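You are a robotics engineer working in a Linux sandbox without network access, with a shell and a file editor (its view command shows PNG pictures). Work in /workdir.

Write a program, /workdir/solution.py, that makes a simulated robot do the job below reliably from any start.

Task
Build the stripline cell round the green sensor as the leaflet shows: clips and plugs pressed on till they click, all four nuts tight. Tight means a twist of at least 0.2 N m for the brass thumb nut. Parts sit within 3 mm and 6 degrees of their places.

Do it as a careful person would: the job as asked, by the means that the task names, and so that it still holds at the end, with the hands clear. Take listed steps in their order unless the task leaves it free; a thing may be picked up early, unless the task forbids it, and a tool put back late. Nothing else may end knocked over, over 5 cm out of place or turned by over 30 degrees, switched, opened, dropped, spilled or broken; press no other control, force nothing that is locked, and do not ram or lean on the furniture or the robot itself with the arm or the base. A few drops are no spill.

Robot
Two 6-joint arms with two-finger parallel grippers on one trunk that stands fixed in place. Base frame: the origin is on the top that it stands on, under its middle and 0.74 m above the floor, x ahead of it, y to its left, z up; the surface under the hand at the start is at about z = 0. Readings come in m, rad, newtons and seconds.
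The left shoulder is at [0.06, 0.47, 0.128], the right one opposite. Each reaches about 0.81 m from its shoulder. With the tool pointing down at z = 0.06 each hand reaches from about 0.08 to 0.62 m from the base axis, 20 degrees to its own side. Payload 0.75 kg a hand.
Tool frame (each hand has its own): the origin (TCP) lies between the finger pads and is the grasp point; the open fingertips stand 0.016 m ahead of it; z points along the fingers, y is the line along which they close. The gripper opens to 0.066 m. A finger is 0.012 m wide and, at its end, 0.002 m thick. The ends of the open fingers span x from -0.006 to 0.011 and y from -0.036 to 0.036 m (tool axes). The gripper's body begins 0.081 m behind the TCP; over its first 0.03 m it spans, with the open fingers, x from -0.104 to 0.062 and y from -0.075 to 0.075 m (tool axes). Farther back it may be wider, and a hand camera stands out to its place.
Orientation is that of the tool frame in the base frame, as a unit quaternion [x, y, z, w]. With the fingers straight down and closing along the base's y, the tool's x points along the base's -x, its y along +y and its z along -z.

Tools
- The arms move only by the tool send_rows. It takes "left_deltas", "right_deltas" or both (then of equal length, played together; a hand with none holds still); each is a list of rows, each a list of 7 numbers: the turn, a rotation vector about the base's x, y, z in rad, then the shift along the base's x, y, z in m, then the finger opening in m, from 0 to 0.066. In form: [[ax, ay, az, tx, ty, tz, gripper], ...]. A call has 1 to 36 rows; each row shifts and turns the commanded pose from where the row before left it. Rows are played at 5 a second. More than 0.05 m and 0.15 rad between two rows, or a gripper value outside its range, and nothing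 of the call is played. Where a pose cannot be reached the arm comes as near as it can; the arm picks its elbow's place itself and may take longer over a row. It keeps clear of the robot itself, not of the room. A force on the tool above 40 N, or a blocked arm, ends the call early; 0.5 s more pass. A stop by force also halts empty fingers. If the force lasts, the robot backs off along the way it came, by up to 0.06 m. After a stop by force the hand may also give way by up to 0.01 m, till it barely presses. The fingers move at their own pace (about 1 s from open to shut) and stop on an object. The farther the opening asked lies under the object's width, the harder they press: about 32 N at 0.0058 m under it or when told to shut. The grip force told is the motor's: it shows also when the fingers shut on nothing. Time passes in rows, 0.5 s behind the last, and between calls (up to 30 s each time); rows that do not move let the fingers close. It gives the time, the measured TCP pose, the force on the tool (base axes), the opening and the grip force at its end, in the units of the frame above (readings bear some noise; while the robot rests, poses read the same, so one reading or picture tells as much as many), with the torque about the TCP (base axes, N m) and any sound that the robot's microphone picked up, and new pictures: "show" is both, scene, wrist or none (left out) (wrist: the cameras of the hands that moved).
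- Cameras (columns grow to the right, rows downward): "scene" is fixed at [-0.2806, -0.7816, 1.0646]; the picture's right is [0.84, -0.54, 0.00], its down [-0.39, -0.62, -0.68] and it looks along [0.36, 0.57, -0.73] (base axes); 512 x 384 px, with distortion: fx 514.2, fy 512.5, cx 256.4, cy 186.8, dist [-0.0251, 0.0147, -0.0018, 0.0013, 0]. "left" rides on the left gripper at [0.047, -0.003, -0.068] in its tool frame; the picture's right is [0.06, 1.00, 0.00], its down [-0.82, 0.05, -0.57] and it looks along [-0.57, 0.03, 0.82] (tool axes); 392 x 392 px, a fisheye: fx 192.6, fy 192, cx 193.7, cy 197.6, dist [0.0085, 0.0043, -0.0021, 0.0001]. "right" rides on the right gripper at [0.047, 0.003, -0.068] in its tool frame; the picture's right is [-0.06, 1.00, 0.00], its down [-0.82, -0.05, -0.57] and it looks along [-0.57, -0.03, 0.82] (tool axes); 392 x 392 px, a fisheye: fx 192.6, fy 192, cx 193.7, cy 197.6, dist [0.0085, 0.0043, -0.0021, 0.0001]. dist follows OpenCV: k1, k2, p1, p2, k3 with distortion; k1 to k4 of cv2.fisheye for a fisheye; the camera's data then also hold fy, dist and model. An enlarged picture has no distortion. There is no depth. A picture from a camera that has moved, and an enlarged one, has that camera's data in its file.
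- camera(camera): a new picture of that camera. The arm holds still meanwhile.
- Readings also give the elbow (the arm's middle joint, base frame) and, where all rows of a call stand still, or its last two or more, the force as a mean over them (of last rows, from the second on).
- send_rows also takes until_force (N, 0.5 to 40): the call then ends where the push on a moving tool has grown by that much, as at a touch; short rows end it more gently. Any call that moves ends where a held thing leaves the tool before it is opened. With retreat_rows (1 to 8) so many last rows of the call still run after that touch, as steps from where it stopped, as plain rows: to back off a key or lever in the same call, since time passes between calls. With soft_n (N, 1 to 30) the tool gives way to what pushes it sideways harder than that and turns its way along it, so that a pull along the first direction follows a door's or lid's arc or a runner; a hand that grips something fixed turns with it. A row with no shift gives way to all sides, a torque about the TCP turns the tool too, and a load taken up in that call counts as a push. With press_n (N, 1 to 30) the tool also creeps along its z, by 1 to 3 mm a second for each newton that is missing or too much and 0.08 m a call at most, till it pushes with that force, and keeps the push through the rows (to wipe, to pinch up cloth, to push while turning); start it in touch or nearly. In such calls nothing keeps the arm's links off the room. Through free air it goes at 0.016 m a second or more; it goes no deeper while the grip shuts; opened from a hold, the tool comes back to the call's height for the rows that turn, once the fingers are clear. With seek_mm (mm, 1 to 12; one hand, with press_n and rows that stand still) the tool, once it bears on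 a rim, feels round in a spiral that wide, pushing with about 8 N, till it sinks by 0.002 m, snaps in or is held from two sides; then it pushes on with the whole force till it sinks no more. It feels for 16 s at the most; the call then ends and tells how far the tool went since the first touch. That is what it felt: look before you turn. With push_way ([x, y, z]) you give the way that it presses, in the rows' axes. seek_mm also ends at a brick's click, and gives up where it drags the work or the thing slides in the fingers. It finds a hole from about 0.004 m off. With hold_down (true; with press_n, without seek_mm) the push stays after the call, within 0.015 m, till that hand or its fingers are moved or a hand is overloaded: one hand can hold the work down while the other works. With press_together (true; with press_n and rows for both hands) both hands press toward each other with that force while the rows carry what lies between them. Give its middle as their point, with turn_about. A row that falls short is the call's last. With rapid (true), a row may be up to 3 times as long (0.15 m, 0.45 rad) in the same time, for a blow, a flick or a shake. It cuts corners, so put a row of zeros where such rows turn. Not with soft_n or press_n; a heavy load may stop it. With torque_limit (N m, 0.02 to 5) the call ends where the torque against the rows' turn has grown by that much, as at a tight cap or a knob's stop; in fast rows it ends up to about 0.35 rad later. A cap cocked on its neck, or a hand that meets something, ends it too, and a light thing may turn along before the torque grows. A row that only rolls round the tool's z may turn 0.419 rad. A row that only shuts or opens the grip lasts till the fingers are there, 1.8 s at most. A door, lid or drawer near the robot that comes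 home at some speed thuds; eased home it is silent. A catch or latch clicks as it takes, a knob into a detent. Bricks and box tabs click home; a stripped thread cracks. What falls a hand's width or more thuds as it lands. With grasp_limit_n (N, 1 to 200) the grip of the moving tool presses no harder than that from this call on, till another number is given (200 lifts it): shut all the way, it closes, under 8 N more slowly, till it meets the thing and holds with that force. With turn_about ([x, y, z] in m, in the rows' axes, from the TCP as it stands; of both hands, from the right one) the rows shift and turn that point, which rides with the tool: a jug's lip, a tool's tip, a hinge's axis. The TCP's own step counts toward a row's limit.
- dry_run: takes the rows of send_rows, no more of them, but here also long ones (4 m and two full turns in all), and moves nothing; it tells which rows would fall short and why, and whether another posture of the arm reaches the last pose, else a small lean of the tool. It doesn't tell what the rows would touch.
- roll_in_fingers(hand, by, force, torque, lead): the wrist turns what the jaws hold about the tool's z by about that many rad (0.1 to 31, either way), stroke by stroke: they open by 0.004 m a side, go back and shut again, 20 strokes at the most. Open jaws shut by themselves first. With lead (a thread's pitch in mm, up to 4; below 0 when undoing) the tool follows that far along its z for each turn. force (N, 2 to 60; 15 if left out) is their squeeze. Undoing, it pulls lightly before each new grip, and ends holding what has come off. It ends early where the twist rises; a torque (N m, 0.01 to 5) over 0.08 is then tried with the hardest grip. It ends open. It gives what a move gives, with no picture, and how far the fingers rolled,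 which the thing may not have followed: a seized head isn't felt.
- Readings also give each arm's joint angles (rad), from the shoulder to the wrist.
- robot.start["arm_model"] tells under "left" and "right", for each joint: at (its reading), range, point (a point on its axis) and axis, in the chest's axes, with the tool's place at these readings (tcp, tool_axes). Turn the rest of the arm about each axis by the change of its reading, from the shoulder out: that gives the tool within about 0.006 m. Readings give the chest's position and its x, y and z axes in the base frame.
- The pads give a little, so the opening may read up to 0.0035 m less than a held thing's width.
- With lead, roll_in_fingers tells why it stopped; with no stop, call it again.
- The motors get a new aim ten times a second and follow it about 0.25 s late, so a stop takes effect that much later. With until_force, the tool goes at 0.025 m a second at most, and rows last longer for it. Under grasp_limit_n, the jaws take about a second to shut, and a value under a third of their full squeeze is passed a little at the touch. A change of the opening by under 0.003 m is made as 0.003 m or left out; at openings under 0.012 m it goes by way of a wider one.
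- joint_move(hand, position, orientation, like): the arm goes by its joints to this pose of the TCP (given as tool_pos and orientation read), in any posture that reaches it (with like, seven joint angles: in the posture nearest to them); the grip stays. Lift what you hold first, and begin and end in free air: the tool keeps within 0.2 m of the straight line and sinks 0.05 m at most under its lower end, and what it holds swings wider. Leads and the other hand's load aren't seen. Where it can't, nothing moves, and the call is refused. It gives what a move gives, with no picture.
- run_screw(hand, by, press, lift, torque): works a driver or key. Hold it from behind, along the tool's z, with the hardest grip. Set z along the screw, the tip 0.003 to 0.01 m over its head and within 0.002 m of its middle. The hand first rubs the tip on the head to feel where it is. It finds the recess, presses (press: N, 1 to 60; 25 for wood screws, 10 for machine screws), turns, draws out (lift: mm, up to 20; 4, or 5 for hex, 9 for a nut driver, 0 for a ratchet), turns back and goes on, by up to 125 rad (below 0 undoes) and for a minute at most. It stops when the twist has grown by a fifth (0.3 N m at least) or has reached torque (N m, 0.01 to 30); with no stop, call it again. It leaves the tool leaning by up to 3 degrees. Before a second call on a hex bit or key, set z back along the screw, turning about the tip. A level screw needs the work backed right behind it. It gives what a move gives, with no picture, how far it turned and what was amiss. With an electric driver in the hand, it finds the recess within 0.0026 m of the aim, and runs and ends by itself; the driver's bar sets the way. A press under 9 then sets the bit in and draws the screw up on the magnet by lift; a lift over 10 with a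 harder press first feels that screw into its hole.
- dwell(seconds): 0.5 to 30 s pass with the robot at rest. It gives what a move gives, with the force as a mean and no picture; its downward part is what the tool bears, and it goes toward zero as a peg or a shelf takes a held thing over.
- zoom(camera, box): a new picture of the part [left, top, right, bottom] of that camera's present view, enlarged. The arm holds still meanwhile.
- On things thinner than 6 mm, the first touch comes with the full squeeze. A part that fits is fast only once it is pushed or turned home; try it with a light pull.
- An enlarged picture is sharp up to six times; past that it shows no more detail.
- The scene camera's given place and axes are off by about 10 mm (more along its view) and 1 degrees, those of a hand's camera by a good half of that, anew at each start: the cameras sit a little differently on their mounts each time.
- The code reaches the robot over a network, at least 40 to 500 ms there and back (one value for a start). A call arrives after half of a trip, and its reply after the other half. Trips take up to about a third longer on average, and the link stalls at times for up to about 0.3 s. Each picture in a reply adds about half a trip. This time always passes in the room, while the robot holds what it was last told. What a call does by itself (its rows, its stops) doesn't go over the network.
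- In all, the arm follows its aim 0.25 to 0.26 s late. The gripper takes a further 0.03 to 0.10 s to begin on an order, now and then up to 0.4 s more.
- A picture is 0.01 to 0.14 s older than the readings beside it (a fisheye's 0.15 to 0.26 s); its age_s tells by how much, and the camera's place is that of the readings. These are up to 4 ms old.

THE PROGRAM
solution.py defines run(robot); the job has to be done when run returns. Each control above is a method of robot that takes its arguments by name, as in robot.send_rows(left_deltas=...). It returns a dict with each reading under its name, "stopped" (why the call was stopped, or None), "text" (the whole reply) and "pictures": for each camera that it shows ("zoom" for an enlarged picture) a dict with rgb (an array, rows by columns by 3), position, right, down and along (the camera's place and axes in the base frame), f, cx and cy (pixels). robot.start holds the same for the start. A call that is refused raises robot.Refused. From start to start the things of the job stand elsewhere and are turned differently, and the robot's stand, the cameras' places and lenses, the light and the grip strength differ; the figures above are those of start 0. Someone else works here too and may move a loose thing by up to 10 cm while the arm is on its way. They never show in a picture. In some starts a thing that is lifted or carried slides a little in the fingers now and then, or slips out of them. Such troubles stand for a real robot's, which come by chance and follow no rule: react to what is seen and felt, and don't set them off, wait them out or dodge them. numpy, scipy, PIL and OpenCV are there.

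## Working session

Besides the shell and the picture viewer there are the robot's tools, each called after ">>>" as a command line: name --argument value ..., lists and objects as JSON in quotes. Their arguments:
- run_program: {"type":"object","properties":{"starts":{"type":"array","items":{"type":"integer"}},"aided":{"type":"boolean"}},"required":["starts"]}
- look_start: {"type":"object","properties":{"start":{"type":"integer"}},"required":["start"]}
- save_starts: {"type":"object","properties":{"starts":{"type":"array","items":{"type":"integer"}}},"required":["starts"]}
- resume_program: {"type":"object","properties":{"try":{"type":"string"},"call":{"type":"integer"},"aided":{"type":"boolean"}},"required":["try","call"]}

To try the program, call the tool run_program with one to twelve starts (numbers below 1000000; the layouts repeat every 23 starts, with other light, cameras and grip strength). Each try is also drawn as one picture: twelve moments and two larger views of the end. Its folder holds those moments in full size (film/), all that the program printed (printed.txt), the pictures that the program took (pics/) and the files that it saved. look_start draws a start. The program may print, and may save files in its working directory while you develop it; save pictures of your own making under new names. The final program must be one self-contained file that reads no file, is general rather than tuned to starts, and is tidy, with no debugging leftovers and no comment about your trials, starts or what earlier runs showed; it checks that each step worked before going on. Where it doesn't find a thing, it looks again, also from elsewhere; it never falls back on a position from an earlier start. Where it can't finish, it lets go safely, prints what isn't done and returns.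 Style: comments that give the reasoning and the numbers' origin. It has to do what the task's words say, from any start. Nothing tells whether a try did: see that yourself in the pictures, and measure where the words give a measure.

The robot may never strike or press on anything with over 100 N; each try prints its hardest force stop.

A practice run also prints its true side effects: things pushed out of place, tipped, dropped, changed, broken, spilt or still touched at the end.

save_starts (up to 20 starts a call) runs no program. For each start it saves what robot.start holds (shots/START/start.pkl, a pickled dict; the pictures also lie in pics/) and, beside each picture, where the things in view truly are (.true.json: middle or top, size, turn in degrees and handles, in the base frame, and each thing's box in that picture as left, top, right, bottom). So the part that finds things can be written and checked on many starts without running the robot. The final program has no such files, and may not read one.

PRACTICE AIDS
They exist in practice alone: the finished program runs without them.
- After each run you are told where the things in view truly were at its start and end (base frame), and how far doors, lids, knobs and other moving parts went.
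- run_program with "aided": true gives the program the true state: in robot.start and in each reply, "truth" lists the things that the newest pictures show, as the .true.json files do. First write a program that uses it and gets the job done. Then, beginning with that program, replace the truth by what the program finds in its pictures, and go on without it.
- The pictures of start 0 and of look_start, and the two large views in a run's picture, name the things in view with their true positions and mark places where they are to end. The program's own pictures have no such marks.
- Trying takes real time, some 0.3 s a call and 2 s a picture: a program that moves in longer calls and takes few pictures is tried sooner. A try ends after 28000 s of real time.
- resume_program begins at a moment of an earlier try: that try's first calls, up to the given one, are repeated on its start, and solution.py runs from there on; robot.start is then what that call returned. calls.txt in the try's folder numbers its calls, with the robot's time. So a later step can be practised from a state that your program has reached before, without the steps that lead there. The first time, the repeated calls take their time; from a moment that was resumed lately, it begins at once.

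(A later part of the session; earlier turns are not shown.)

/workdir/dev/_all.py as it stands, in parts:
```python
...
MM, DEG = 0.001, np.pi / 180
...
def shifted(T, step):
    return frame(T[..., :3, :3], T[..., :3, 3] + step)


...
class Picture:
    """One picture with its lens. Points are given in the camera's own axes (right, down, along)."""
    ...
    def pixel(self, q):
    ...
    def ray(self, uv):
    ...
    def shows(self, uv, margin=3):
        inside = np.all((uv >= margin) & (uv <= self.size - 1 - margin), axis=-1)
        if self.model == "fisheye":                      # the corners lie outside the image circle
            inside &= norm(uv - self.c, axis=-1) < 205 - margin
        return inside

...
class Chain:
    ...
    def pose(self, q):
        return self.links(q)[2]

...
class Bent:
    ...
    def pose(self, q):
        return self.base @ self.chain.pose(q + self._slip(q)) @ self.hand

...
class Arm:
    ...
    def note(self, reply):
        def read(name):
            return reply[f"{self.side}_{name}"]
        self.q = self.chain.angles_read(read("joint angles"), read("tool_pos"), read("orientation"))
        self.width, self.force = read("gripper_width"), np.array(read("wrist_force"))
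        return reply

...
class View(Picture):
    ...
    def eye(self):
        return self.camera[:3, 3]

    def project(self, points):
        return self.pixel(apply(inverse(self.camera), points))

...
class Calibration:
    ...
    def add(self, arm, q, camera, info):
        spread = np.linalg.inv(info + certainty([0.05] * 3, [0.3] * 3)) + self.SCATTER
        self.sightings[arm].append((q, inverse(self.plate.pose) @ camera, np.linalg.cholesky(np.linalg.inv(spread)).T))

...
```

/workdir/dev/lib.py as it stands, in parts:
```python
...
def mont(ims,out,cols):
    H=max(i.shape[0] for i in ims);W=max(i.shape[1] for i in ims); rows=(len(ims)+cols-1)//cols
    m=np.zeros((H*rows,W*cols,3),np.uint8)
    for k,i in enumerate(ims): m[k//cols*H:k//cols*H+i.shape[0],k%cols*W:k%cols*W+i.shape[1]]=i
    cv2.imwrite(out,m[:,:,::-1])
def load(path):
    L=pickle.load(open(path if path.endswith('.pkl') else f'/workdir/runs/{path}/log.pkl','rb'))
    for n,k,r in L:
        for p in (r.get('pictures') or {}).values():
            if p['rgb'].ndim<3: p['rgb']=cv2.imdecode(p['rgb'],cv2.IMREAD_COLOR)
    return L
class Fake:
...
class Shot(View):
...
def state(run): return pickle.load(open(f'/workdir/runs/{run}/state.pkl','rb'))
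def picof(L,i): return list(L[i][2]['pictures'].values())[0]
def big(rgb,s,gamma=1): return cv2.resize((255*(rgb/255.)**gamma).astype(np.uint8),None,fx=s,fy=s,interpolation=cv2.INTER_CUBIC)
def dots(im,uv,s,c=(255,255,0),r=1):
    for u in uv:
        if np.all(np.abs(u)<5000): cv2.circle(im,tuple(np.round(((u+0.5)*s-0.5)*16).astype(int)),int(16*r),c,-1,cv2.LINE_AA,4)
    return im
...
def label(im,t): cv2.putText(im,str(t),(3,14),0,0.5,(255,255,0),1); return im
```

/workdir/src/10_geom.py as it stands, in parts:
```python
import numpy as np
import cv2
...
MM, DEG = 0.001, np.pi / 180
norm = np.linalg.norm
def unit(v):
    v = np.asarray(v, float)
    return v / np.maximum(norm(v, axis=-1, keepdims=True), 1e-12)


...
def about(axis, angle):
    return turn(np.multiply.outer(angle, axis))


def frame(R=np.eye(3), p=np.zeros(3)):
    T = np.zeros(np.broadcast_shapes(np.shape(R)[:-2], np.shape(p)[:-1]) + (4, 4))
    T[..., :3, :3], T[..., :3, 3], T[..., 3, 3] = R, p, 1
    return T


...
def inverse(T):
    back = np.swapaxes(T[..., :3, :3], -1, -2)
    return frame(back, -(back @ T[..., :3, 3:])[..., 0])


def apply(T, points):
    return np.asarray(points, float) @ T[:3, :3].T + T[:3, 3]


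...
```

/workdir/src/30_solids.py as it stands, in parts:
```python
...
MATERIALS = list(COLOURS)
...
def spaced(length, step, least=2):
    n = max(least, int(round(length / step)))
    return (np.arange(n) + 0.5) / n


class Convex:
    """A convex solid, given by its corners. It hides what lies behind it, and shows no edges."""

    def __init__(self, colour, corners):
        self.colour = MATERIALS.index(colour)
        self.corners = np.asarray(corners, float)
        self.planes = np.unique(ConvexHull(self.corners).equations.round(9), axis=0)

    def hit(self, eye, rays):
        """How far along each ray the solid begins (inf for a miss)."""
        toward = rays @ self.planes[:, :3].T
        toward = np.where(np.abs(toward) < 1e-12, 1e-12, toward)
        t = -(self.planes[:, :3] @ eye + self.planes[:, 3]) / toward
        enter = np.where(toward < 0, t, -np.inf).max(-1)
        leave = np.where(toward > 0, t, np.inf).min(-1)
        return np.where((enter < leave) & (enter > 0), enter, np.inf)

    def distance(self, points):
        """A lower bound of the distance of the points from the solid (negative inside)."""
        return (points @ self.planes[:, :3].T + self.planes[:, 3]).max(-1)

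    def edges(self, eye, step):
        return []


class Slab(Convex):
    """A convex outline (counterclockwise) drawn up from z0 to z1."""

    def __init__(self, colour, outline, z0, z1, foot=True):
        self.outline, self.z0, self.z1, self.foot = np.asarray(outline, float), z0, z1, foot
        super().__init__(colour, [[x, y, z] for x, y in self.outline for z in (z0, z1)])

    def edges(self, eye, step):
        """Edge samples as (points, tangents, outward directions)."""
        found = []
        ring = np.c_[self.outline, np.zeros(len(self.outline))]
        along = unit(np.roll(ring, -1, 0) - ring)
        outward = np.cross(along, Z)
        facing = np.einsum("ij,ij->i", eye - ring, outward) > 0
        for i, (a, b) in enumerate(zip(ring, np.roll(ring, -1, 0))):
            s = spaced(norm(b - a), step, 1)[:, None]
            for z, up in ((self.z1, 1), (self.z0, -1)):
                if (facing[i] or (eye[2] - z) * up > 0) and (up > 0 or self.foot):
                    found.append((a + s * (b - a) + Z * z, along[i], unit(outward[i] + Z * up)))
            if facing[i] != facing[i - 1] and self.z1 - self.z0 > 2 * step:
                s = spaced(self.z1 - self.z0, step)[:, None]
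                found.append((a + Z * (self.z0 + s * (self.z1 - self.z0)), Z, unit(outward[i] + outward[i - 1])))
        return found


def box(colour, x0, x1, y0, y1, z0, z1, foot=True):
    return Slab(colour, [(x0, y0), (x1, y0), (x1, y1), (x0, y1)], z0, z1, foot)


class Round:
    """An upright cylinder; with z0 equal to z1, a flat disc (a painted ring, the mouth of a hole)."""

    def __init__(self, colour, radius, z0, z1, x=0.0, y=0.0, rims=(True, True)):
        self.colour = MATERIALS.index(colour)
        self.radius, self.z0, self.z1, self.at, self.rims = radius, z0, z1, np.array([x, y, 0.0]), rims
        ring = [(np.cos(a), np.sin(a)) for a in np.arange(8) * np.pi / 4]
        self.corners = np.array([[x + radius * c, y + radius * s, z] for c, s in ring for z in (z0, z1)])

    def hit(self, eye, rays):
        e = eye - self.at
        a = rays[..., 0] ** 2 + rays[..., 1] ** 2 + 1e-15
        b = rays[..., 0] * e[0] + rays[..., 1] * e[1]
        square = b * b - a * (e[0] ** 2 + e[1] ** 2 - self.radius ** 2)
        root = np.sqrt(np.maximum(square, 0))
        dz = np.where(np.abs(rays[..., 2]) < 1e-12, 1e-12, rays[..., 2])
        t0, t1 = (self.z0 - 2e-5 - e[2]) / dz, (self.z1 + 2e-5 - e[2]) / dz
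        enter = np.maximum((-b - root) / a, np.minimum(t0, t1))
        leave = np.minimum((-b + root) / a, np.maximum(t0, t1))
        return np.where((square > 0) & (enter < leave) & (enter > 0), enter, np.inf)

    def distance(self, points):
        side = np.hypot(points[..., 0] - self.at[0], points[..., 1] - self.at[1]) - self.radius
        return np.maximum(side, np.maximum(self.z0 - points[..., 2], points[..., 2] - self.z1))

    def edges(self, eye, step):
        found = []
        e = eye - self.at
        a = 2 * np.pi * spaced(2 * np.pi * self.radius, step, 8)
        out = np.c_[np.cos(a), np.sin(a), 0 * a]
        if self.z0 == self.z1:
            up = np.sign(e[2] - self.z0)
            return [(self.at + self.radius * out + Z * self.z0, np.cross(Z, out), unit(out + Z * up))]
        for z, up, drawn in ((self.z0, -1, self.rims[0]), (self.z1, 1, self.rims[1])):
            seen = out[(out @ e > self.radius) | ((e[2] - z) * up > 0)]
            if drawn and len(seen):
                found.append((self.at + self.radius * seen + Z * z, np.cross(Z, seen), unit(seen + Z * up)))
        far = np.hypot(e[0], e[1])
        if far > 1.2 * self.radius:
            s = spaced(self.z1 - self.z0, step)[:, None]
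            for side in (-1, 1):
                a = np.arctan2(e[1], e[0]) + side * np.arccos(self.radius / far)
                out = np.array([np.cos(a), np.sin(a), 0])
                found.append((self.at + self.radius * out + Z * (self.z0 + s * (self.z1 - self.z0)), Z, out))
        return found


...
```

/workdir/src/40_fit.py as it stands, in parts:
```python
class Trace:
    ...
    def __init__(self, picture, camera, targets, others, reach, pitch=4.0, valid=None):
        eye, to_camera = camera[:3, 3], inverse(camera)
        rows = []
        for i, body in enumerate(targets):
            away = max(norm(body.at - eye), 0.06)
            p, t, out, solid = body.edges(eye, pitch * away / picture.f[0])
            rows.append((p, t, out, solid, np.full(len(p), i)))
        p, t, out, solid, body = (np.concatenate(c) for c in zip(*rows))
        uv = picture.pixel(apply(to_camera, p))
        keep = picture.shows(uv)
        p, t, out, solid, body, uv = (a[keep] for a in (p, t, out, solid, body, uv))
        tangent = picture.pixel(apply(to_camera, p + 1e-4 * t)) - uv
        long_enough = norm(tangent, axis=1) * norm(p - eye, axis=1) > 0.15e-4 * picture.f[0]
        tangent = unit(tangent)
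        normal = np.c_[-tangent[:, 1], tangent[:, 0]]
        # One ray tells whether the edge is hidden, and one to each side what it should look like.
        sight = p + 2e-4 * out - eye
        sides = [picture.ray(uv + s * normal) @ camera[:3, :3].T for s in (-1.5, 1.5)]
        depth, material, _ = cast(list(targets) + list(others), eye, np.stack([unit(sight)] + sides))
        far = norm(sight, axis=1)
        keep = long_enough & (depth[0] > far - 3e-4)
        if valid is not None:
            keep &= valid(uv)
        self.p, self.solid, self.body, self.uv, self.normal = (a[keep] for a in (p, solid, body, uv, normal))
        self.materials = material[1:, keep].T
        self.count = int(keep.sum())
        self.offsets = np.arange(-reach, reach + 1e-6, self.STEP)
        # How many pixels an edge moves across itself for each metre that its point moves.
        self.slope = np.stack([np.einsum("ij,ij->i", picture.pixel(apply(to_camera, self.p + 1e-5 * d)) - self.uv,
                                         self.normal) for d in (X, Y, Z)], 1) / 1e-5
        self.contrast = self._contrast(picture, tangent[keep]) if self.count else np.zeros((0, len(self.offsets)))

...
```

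View /workdir/tmp/a.png

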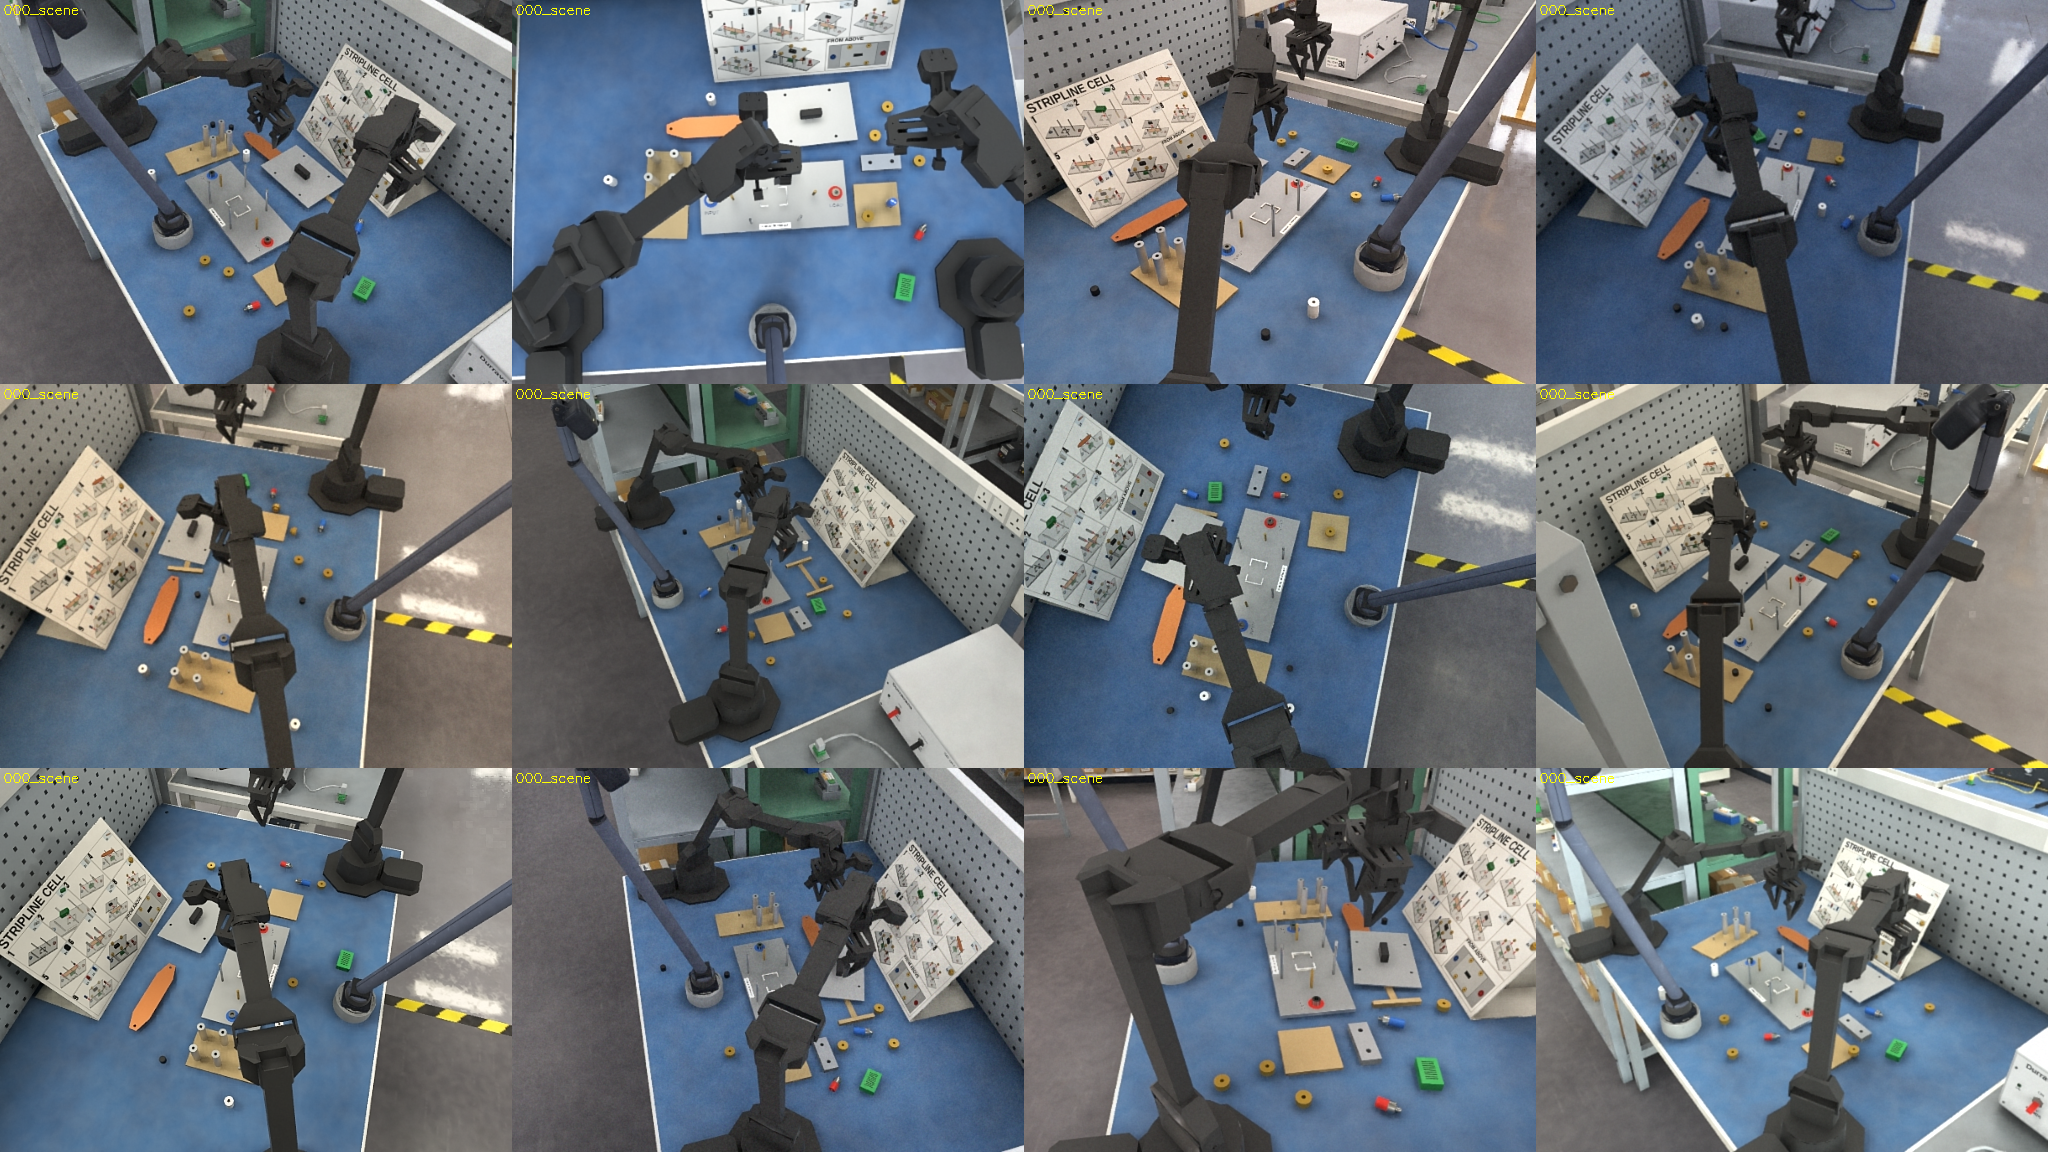

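```bash
cd /workdir; python - <<'E'
import re
s=open('src/30_solids.py').read()
s=s.replace('''    def distance(self, points):
        """A lower bound of the distance of the points from the solid (negative inside)."""
        return (points @ self.planes[:, :3].T + self.planes[:, 3]).max(-1)

''','')
s=s.replace('''    def distance(self, points):
        side = np.hypot(points[..., 0] - self.at[0], points[..., 1] - self.at[1]) - self.radius
        return np.maximum(side, np.maximum(self.z0 - points[..., 2], points[..., 2] - self.z1))

''','')
s=s[:s.index('class Round:')]+'''class Round:
    """An upright cylinder; with z0 equal to z1, a flat disc (a painted ring, the mouth of a hole)."""

    def __init__(self, colour, radius, z0, z1, x=0.0, y=0.0, foot=True, bevel=0.0):
        self.colour = MATERIALS.index(colour)
        self.radius, self.z0, self.z1, self.at = radius, z0, z1, np.array([x, y, 0.0])
        self.foot, self.bevel = foot, bevel
        ring = [(np.cos(a), np.sin(a)) for a in np.arange(12) * np.pi / 6]
        self.corners = np.array([[x + radius * c, y + radius * s, z] for c, s in ring for z in (z0, z1)])

    def hit(self, eye, rays):
        e = eye - self.at
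        a = rays[..., 0] ** 2 + rays[..., 1] ** 2 + 1e-15
        b = rays[..., 0] * e[0] + rays[..., 1] * e[1]
        square = b * b - a * (e[0] ** 2 + e[1] ** 2 - self.radius ** 2)
        root = np.sqrt(np.maximum(square, 0))
        dz = np.where(np.abs(rays[..., 2]) < 1e-12, 1e-12, rays[..., 2])
        t0, t1 = (self.z0 - 2e-5 - e[2]) / dz, (self.z1 + 2e-5 - e[2]) / dz
        enter = np.maximum((-b - root) / a, np.minimum(t0, t1))
        leave = np.minimum((-b + root) / a, np.maximum(t0, t1))
        return np.where((square > 0) & (enter < leave) & (enter > 0), enter, np.inf)

    def edges(self, eye, step):
        e = eye - self.at
        a = 2 * np.pi * spaced(2 * np.pi * self.radius, step, 8)
        out = np.c_[np.cos(a), np.sin(a), 0 * a]
        side_seen = out @ e > self.radius

        def rim(chosen, z, up, bevel=0.0):
            o = out[chosen]
            return edge(self.at + self.radius * o + Z * z, np.cross(Z, o), o, Z * up, eye, bevel)
        if self.z0 == self.z1:
            return [rim(a > 0, self.z0, np.sign(e[2] - self.z0))]
        top_seen = e[2] > self.z1
        found = [rim(side_seen ^ top_seen if self.bevel else side_seen | top_seen, self.z1, 1, self.bevel)]
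        if self.foot:
            found.append(rim(side_seen | (e[2] < self.z0), self.z0, -1))
        far = np.hypot(e[0], e[1])
        if far > 1.2 * self.radius:
            length = self.z1 - self.z0 - self.bevel
            for side in (-1, 1):
                o = about(Z, side * np.arccos(self.radius / far)) @ (e * [1, 1, 0]) / far
                points = self.at + self.radius * o + Z * (self.z0 + length * spaced(length, step)[:, None])
                found.append(edge(points, Z, o, o, eye))
        return found


class Body:
    """Solids that share a pose."""

    def __init__(self, solids, pose):
        self.solids, self.pose = solids, pose
        self.own_corners = np.vstack([solid.corners for solid in solids])
        self.own_middle = (self.own_corners.min(0) + self.own_corners.max(0)) / 2
        self.radius = 1.04 * norm(self.own_corners - self.own_middle, axis=1).max()

    @property
    def at(self):
        return self.pose[:3, 3]

    @property
    def middle(self):
        return apply(self.pose, self.own_middle)

    @property
    def corners(self):
        return apply(self.pose, self.own_corners)

    def moved(self, pose):
        twin = copy.copy(self)
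        twin.pose = pose
        return twin

    def edges(self, eye, step):
        """Edge samples in the outer frame: points, tangents, outward directions, and the sharp edges' points."""
        own = apply(inverse(self.pose), eye)
        rows = np.vstack([row for solid in self.solids for row in solid.edges(own, step)])
        R = self.pose[:3, :3]
        return apply(self.pose, rows[:, :3]), rows[:, 3:6] @ R.T, rows[:, 6:9] @ R.T, apply(self.pose, rows[:, 9:])


def cast(bodies, eye, rays):
    """Distance, material and index of the body that each ray meets first (-1: none)."""
    depth = np.full(rays.shape[:-1], np.inf)
    material = np.zeros(rays.shape[:-1], int)
    which = np.full(rays.shape[:-1], -1)
    for i, body in enumerate(bodies):
        toward = body.middle - eye
        spare = toward @ toward - body.radius ** 2
        near = rays @ toward > (np.sqrt(spare) if spare > 0 else -np.inf)
        if near.any():
            own_eye, own_rays = apply(inverse(body.pose), eye), rays[near] @ body.pose[:3, :3]
            hits = np.array([solid.hit(own_eye, own_rays) for solid in body.solids])
            first = hits.min(0) < depth[near]
            near[near] = first
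            depth[near], which[near] = hits.min(0)[first], i
            material[near] = np.array([solid.colour for solid in body.solids])[hits.argmin(0)[first]]
    return depth, material, which
'''
a=s.index('class Slab(Convex):'); b=s.index('class Round:')
s=s[:a]+'''class Slab(Convex):
    """A convex outline (counterclockwise) drawn up from z0 to z1."""

    def __init__(self, colour, outline, z0, z1, foot=True, bevel=0.0):
        self.outline, self.z0, self.z1, self.foot, self.bevel = np.asarray(outline, float), z0, z1, foot, bevel
        super().__init__(colour, [[x, y, z] for x, y in self.outline for z in (z0, z1)])

    def edges(self, eye, step):
        found = []
        ring = np.c_[self.outline, np.zeros(len(self.outline))]
        along = unit(np.roll(ring, -1, 0) - ring)
        outward = np.cross(along, Z)
        facing = np.einsum("ij,ij->i", eye - ring, outward) > 0

        def line(a, b, faces, seen):
            if seen[0] ^ seen[1] or (seen[0] and not self.bevel):      # a rounded edge shows only in outline
                length = norm(b - a) - 2 * self.bevel
                points = a + unit(b - a) * (self.bevel + length * spaced(length, step, 1)[:, None])
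                found.append(edge(points, unit(b - a), *faces, eye, self.bevel))
        for i, (a, b) in enumerate(zip(ring, np.roll(ring, -1, 0))):
            line(a + Z * self.z1, b + Z * self.z1, (outward[i], Z), (facing[i], eye[2] > self.z1))
            if self.foot:
                line(a + Z * self.z0, b + Z * self.z0, (outward[i], -Z), (facing[i], eye[2] < self.z0))
            if facing[i] != facing[i - 1] and self.z1 - self.z0 > 2 * step:
                line(a + Z * self.z0, a + Z * self.z1, (outward[i], outward[i - 1]), (True, False))
        return found


def box(colour, x0, x1, y0, y1, z0, z1, **options):
    return Slab(colour, [(x0, y0), (x1, y0), (x1, y1), (x0, y1)], z0, z1, **options)


'''+s[b:]
s=s.replace('''class Convex:''','''def edge(points, tangent, face, other, eye, bevel=0.0):
    """Rows of (point, tangent, outward direction, point without bevel) along the edge between two faces."""
    outward, shown = unit(face + other), points
    if bevel:
        core = points - bevel * (face + other)
        across = unit(np.cross(tangent, core - eye))
        shown = core + bevel * across * np.sign(np.sum(across * outward, -1, keepdims=True))
    return np.hstack(np.broadcast_arrays(shown, tangent, outward, points))


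class Convex:''')
open('src/30_solids.py','w').write(s)
g=open('src/10_geom.py').read()
g=g.replace('import numpy as np','import copy\n\nimport numpy as np',1); open('src/10_geom.py','w').write(g)
f=open('src/40_fit.py').read()
a=f.index('        rows = []\n'); b=f.index('        tangent = picture.pixel')
f=f[:a]+'''        rows = [body.edges(eye, pitch * max(norm(body.middle - eye), 0.06) / picture.f[0]) for body in targets]
        p, t, out, sharp = (np.concatenate(column) for column in zip(*rows))
        uv = picture.pixel(apply(to_camera, p))
        keep = picture.shows(uv)
        p, t, out, sharp, uv = (a[keep] for a in (p, t, out, sharp, uv))
'''+f[b:]
f=f.replace('''        sight = p + 2e-4 * out - eye
        sides = [picture.ray(uv + s * normal) @ camera[:3, :3].T for s in (-1.5, 1.5)]
''','''        sight = sharp + 2e-4 * out - eye
        beside = picture.pixel(apply(to_camera, sharp))
        sides = [picture.ray(beside + s * normal) @ camera[:3, :3].T for s in (-1.5, 1.5)]
''').replace('self.p, self.solid, self.body, self.uv, self.normal = (a[keep] for a in (p, solid, body, uv, normal))','self.p, self.uv, self.normal = p[keep], uv[keep], normal[keep]')
open('src/40_fit.py','w').write(f)
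E
cat > src/35_parts.py <<'E'


# ---------------------------------------------------------------------------------------------
# The kit and the hand. Their measures (in mm) were taken from enlarged pictures.

def rod(colour, radius, z0, z1, x=0, y=0, bevel=0, **options):
    return Round(colour, *np.array([radius, z0, z1, x, y]) * MM, bevel=bevel * MM, **options)


def block(colour, xs, ys, zs, bevel=0, **options):
    return box(colour, *np.r_[sorted(xs), sorted(ys), sorted(zs)] * MM, bevel=bevel * MM, **options)


def hole(radius, z, x=0, y=0):
    """The mouth of a hole: a dark disc just off the face that it is in."""
    z += 0.05 if z > 0 else -0.05
    return rod("black", radius, z, z, x, y)


# The plate's frame has x across the plate, y along it toward the blue jack, and its origin on the top face.
PLATE_TOP = 11 * MM
JACK_Y, PIN_Y, STUD_X, STUD_Y = 140, 90, 56, 52
JACK_H, PIN_H, STUD_H = 12.5, 45, 88
SIGNS = (1, -1)
STUDS = [(u * STUD_X, s * STUD_Y) for s in SIGNS for u in SIGNS]

PLATE = [block("plate", (-75, 75), (-165, 165), (-8, 0), foot=False)]
PLATE += [rod("steel", 3, 0, STUD_H, x, y, bevel=1.5) for x, y in STUDS]
for s, colour in zip(SIGNS, ("blue", "red")):
    PLATE += [rod(colour, 16, 0.7, 0.7, 0, s * JACK_Y), rod("steel", 9, 0, JACK_H, 0, s * JACK_Y, foot=False),
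              hole(4, JACK_H, 0, s * JACK_Y), rod("brass", 3, 0, PIN_H, 0, s * PIN_Y, bevel=1.2),
              block("white", (-22.3, 22.3), (s * 29.5, s * 32.3), (0, 5), foot=False)]
    PLATE += [block("white", (u * 19.5, u * 22.3), (s * 12, s * 29.5), (0, 5), foot=False) for u in SIGNS]

UPRIGHT, INVERTED, LYING = np.eye(3), about(Y, np.pi), about(Y, np.pi / 2)


class Kind:
    """A sort of part. Its frame stands on the face that it is seated on, with z up as it is built in."""

    def __init__(self, name, count, colour, solids, width, rests):
        self.name, self.count, self.colour, self.solids = name, count, MATERIALS.index(colour), solids
        self.width = width * MM                          # between the pads
        self.round = isinstance(solids[0], Round)
        self.rests = rests                               # the ways in which it can lie on the bench


def tube(colour, radius, length, bore):
    return [rod(colour, radius, 0, length), hole(bore, 0), hole(bore, length)]


def plug(colour, length):
    return Kind(f"{colour} plug", 1, colour, [rod(colour, 8.3, 11, length, bevel=1.5, foot=False), rod("steel", 9.2, 0, 11),
                                              rod("steel", 3.1, -8.3, 0)], 16.6, [UPRIGHT, LYING, INVERTED])


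STRIP_OUTLINE = np.array([(10, -100), (24, -60), (24, 60), (10, 100), (-10, 100), (-24, 60), (-24, -60), (-10, -100)])
SENSOR = Kind("sensor", 1, "green", [block("green", (-18, 18), (-28, 28), (0, 18), bevel=2)], 36, [UPRIGHT])
INSULATOR = Kind("insulator", 2, "white", tube("white", 10, 34, 3.25), 20, [UPRIGHT, LYING])
STRIP = Kind("strip", 1, "copper", [Slab("copper", STRIP_OUTLINE * MM, 0, 2 * MM)]
             + [hole(3.4, 2, 0, s * PIN_Y) for s in SIGNS], 48, [UPRIGHT])
CLIP = Kind("clip", 2, "black", [rod("black", 8, 0, 15, bevel=2), hole(3.1, 0)], 16, [UPRIGHT, LYING, INVERTED])
PILLAR = Kind("pillar", 4, "plate", tube("plate", 9, 72, 3.4), 18, [UPRIGHT, LYING])
ROOF = Kind("roof", 1, "plate", [block("plate", (-70, 70), (-100, 100), (0, 3)),
                                 block("black", (-8.5, 8.5), (-24.5, 24.5), (3, 27), bevel=2)]
            + [hole(3.5, 3, x, y) for x, y in STUDS], 17, [UPRIGHT])
NUT = Kind("nut", 4, "brass", [rod("brass", 12.75, 6, 17), rod("brass", 8, 0, 6), hole(3.3, 0), hole(3.3, 17)], 25.5,
           [UPRIGHT, LYING, INVERTED])
BLUE_PLUG, RED_PLUG = plug("blue", 40), plug("red", 30)
KINDS = [ROOF, STRIP, SENSOR, INSULATOR, PILLAR, NUT, BLUE_PLUG, RED_PLUG, CLIP]

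# A finger's corners in the tool frame, with y counted from the tip of its pad: its end, its root and its carriage.
FINGER = [np.array([(-1.5, 0, 16), (6, 0, 16), (8.5, 1.6, 16), (-1.5, 2, 16),
                    (-25.5, 6.7, -50), (-25.5, 26, -45), (21, 26, -45), (21, 6.7, -50), (16.6, 19.8, -25)]) * MM,
          block("black", (-28, 28), (7, 26), (-50, -45)).corners, block("black", (-18, 18), (7, 26), (-81, -45)).corners]
# The rest of the hand: its rail, its motor, and a camera on either side.
PALM = [block("black", *sides) for sides in (((-22, 22), (-72, 72), (-103, -81)), ((-30, 30), (-20, 20), (-135, -100)),
                                             ((-104, -55), (-21, 21), (-140, -100)), ((20, 62), (-8, 8), (-100, -81)),
                                             ((43, 62), (-8, 8), (-88, -66)))]


def fingers(width):
    return [Convex("black", (corners + Y * width / 2) * [1, s, 1]) for corners in FINGER for s in SIGNS]
E
cd dev; cat > t6.py <<'E'
from lib import *
L=load('008_start5'); ims=[]
arm=Arm(Fake(L[0][2]),'left'); arms={'left':arm,'right':Arm(Fake(L[0][2]),'right')}
seen=set()
for i,(n,k,r) in enumerate(L):
    if 'left_tool_pos' in r: last=r
    if n=='camera' and k['camera']!='scene':
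        a=arms[k['camera']]; a.note(last); key=(k['camera'],round(a.width,3))
        if key in seen: continue
        seen.add(key); p=Picture(picof(L,i))
        uv=np.indices((392,392))[::-1].transpose(1,2,0); rays=p.ray(uv)@a.mount[:3,:3].T
        m=cast([Body(fingers(a.width),frame())],a.mount[:3,3],rays)[2]>=0
        im=big(p.rgb,1,0.6); im[m&~(cv2.erode(m.astype(np.uint8),np.ones((3,3)))>0)]=(255,255,0); ims.append(label(big(im,1.6),key))
print(seen); mont(ims[:6],'../tmp/a.png',3)
E
python t6.py
```

```text
{('right', 0.066), ('left', 0.066)}
```

View /workdir/tmp/a.png

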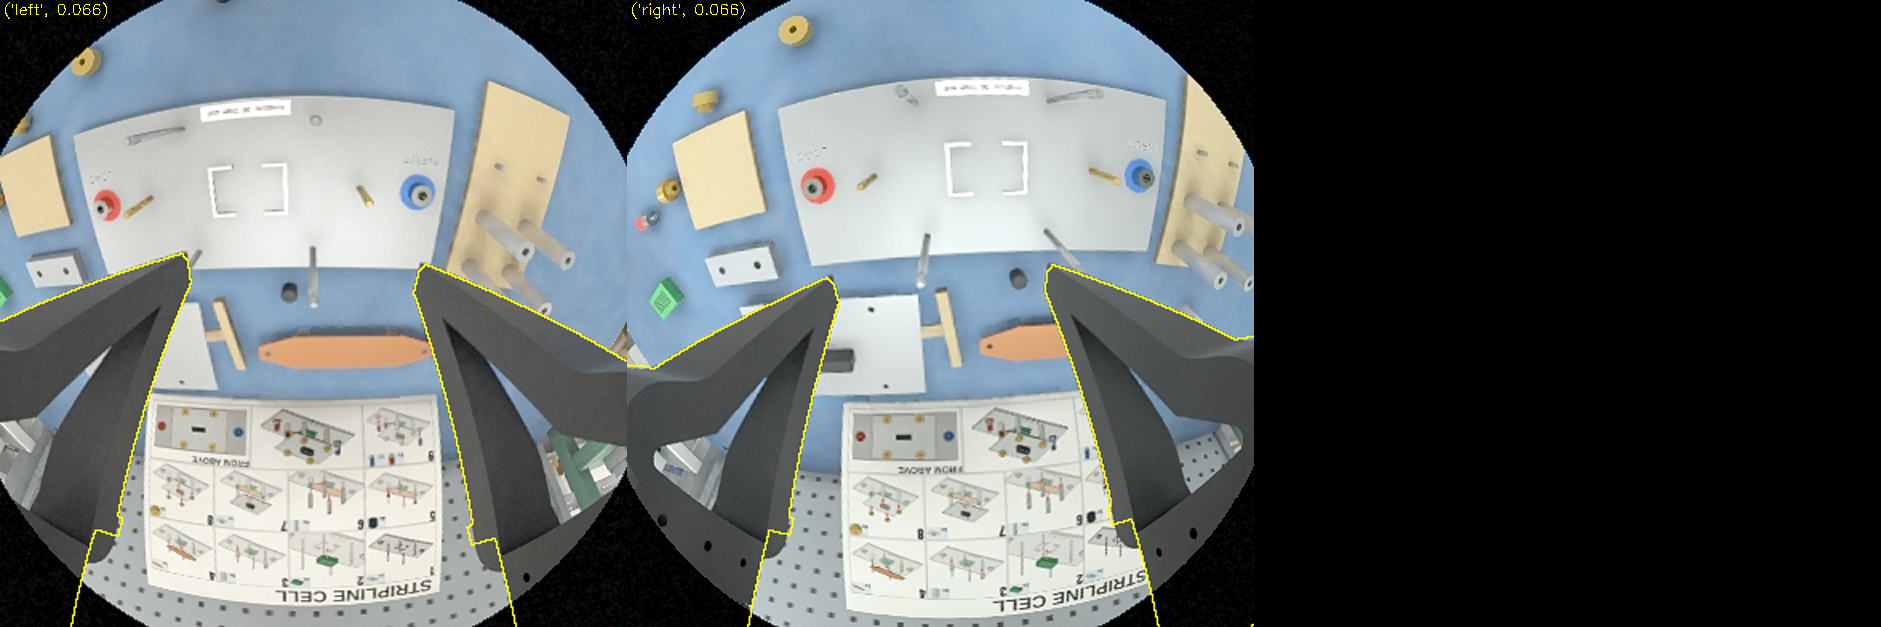

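```bash
cd /workdir/dev; cat > col2.py <<'E'
from lib import *
import json,collections
D=collections.defaultdict(list)
def hue(l): return np.stack([l[...,0]-l[...,1],l[...,2]-l[...,1],l[...,1]],-1)
tabs=[]
for s in range(20):
    st=pickle.load(open(f'../shots/{s}/start.pkl','rb'))
    for c in('left','right'):
        p=Picture(st['pictures'][c]); h=hue(p.log)
        uv=np.indices((392,392))[::-1].transpose(1,2,0); ok=p.shows(uv)
        blue=ok&(h[...,1]-h[...,0]>0.25)&(h[...,2]>3.9)
        tab=np.median(h[blue],0); tabs.append(tab); r=h-tab
        D['table'].append(r[blue][::200])
        for t in json.load(open(f'../shots/{s}/pics/000_{c}.true.json'))['things']:
            if 'box' not in t: continue
            l,tp,ri,b=t['box']; sub=r[max(tp,0):b+1,max(l,0):ri+1].reshape(-1,3); n=t['name']
            if len(sub)<30: continue
            sel={'green sensor':sub[:,1]<-0.4,'copper strip':sub[:,0]>0.5,'brass thumb nut':sub[:,1]<-0.6,'blue attenuator':(sub[:,0]<-0.12),'red load':sub[:,0]>0.6,'contact clip':sub[:,2]<-0.5,
                 'white insulator':sub[:,1]<-0.15,'cell roof':(sub[:,1]<-0.12)&(sub[:,2]>-0.2),'pillar':(sub[:,1]<-0.12)&(sub[:,1]>-0.4)&(sub[:,2]>-0.5)}.get(n)
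            if sel is None: print(n); continue
            x=sub[sel]
            if len(x)>8: D[n].append(x[np.random.randint(len(x),size=40)])
        for n,sel in(('wood',(r[...,0]>0.3)&(r[...,0]<0.55)&(r[...,1]<-0.45)&(r[...,2]>0.15)),('red',(r[...,0]>0.8)&(r[...,1]>-0.5))):
            sel=cv2.erode((sel&ok).astype(np.uint8),np.ones((7,7) if n=='wood' else (2,2)))>0
            x=r[sel]
            if len(x)>8: D[n].append(x[np.random.randint(len(x),size=40)])
print('tab',np.percentile(tabs,[0,25,50,75,100],axis=0).T.round(2).tolist())
im=np.full((800,1600,3),255,np.uint8)
cols={'table':(100,150,220),'green sensor':(0,200,0),'copper strip':(230,120,0),'brass thumb nut':(180,170,0),'blue attenuator':(0,0,255),'red load':(255,0,0),'red':(255,0,0),'contact clip':(0,0,0),'white insulator':(255,150,255),'cell roof':(130,130,130),'pillar':(0,200,200),'wood':(140,80,40)}
for n,v in D.items():
    x=np.vstack(v); m=np.array([np.median(a,0) for a in v]); print(n,len(v),'med',np.median(x,0).round(2),'sd',x.std(0).round(2),'sd of med',m.std(0).round(2))
    for a in x[::3]:
        cv2.circle(im,(int(300+a[0]*330),int(200-a[1]*380)),1,cols[n],-1); cv2.circle(im,(int(1300+a[1]*330),int(300-a[2]*300)),1,cols[n],-1)
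cv2.imwrite('../tmp/a.png',im[:,:,::-1])
E
python col2.py
```

```text
tab [[-0.34, -0.28, -0.26, -0.24, -0.21], [0.19, 0.23, 0.25, 0.27, 0.33], [4.44, 4.63, 4.72, 4.86, 5.03]]
table 40 med [0. 0. 0.] sd [0.04 0.05 0.14] sd of med [0.   0.   0.01]
pillar 123 med [ 0.27 -0.26  0.15] sd [0.05 0.07 0.16] sd of med [0.02 0.03 0.1 ]
white insulator 44 med [ 0.24 -0.24  0.24] sd [0.04 0.04 1.13] sd of med [0.02 0.02 1.11]
copper strip 37 med [ 0.7  -0.68 -0.  ] sd [0.06 0.11 0.18] sd of med [0.03 0.04 0.13]
cell roof 40 med [ 0.26 -0.26  0.49] sd [0.07 0.06 0.19] sd of med [0.05 0.03 0.1 ]
brass thumb nut 89 med [ 0.44 -0.85  0.28] sd [0.2  0.15 0.25] sd of med [0.2  0.07 0.18]
contact clip 50 med [ 0.16 -0.11 -0.82] sd [0.11 0.12 0.55] sd of med [0.08 0.09 0.55]
wood 40 med [ 0.4  -0.56  0.38] sd [0.01 0.02 0.06] sd of med [0.01 0.01 0.04]
red 38 med [ 1.27 -0.35 -0.53] sd [0.19 0.06 0.23] sd of med [0.09 0.03 0.1 ]
green sensor 31 med [-0.43 -0.72  0.29] sd [0.34 0.12 0.3 ] sd of med [0.29 0.09 0.21]
blue attenuator 17 med [-0.23  0.26 -0.04] sd [0.06 0.04 0.18] sd of med [0.04 0.02 0.09]
```

View /workdir/tmp/a.png

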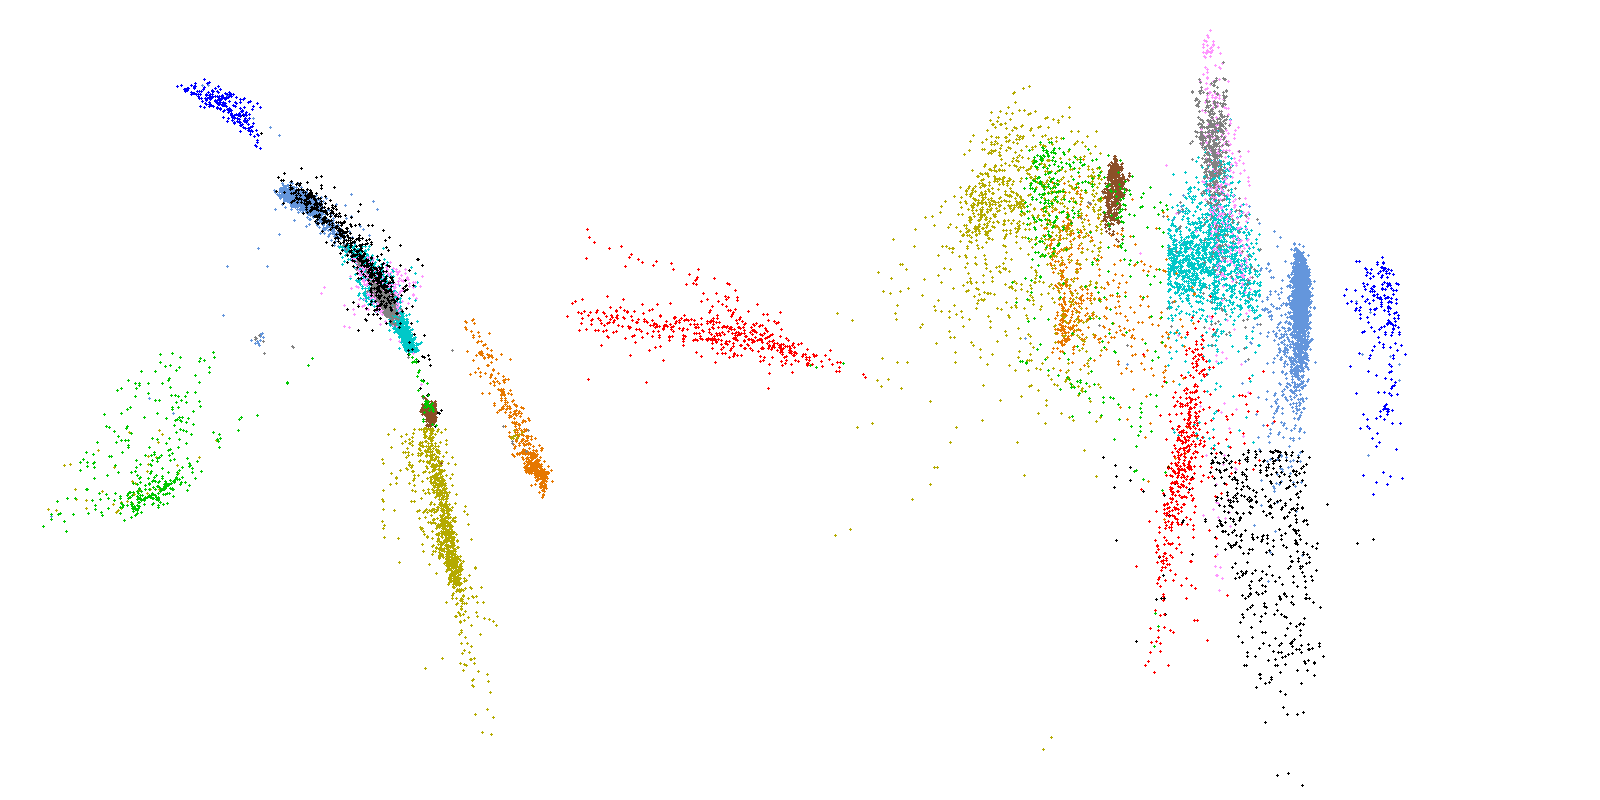

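```bash
cd /workdir/dev; cat > t7.py <<'E'
from lib import *
def wire(v,solids,im,s):
    B=Body(solids,frame()) if isinstance(solids,list) else solids
    p=B.edges(v.eye,0.004)[0]; dots(im,v.project(p),s,r=1)
def up(T): return shifted(T,Z*0.003)
mast=[rod('plate',50,0,48),rod('black',38,48,110)]
pole=Body([rod('black',20,0,400)],frame(about(Y,-20*DEG),[0,0,0.09]))
base=[rod('black',105,0,12,60,s*470) for s in SIGNS]+[rod('black',65,12,90,60,s*470) for s in SIGNS]
ims=[]
L=load('011_start13'); S=state('011_start13')
V=[Shot(picof(L,e[1]),up(e[2])) for e in S['extra'] if e[0] in('clip2',) and L[e[1]][0]=='camera'][:2]
L=load('010_start2'); S=state('010_start2')
V+=[Shot(picof(L,S['extra'][k][1]),up(S['extra'][k][2])) for k in(2,5)]
for s in (3,10):
    p=pickle.load(open(f'../shots/{s}/start.pkl','rb'))['pictures']['scene']; V.append(Shot(p,Picture(p).told))
for v in V:
    im=big(v.rgb,1.5,0.7)
    for b in(mast,pole,base): wire(v,b,im,1.5)
    ims.append(im)
mont(ims,'../tmp/a.png',3)
E
python t7.py
```

```text
(no output)
```

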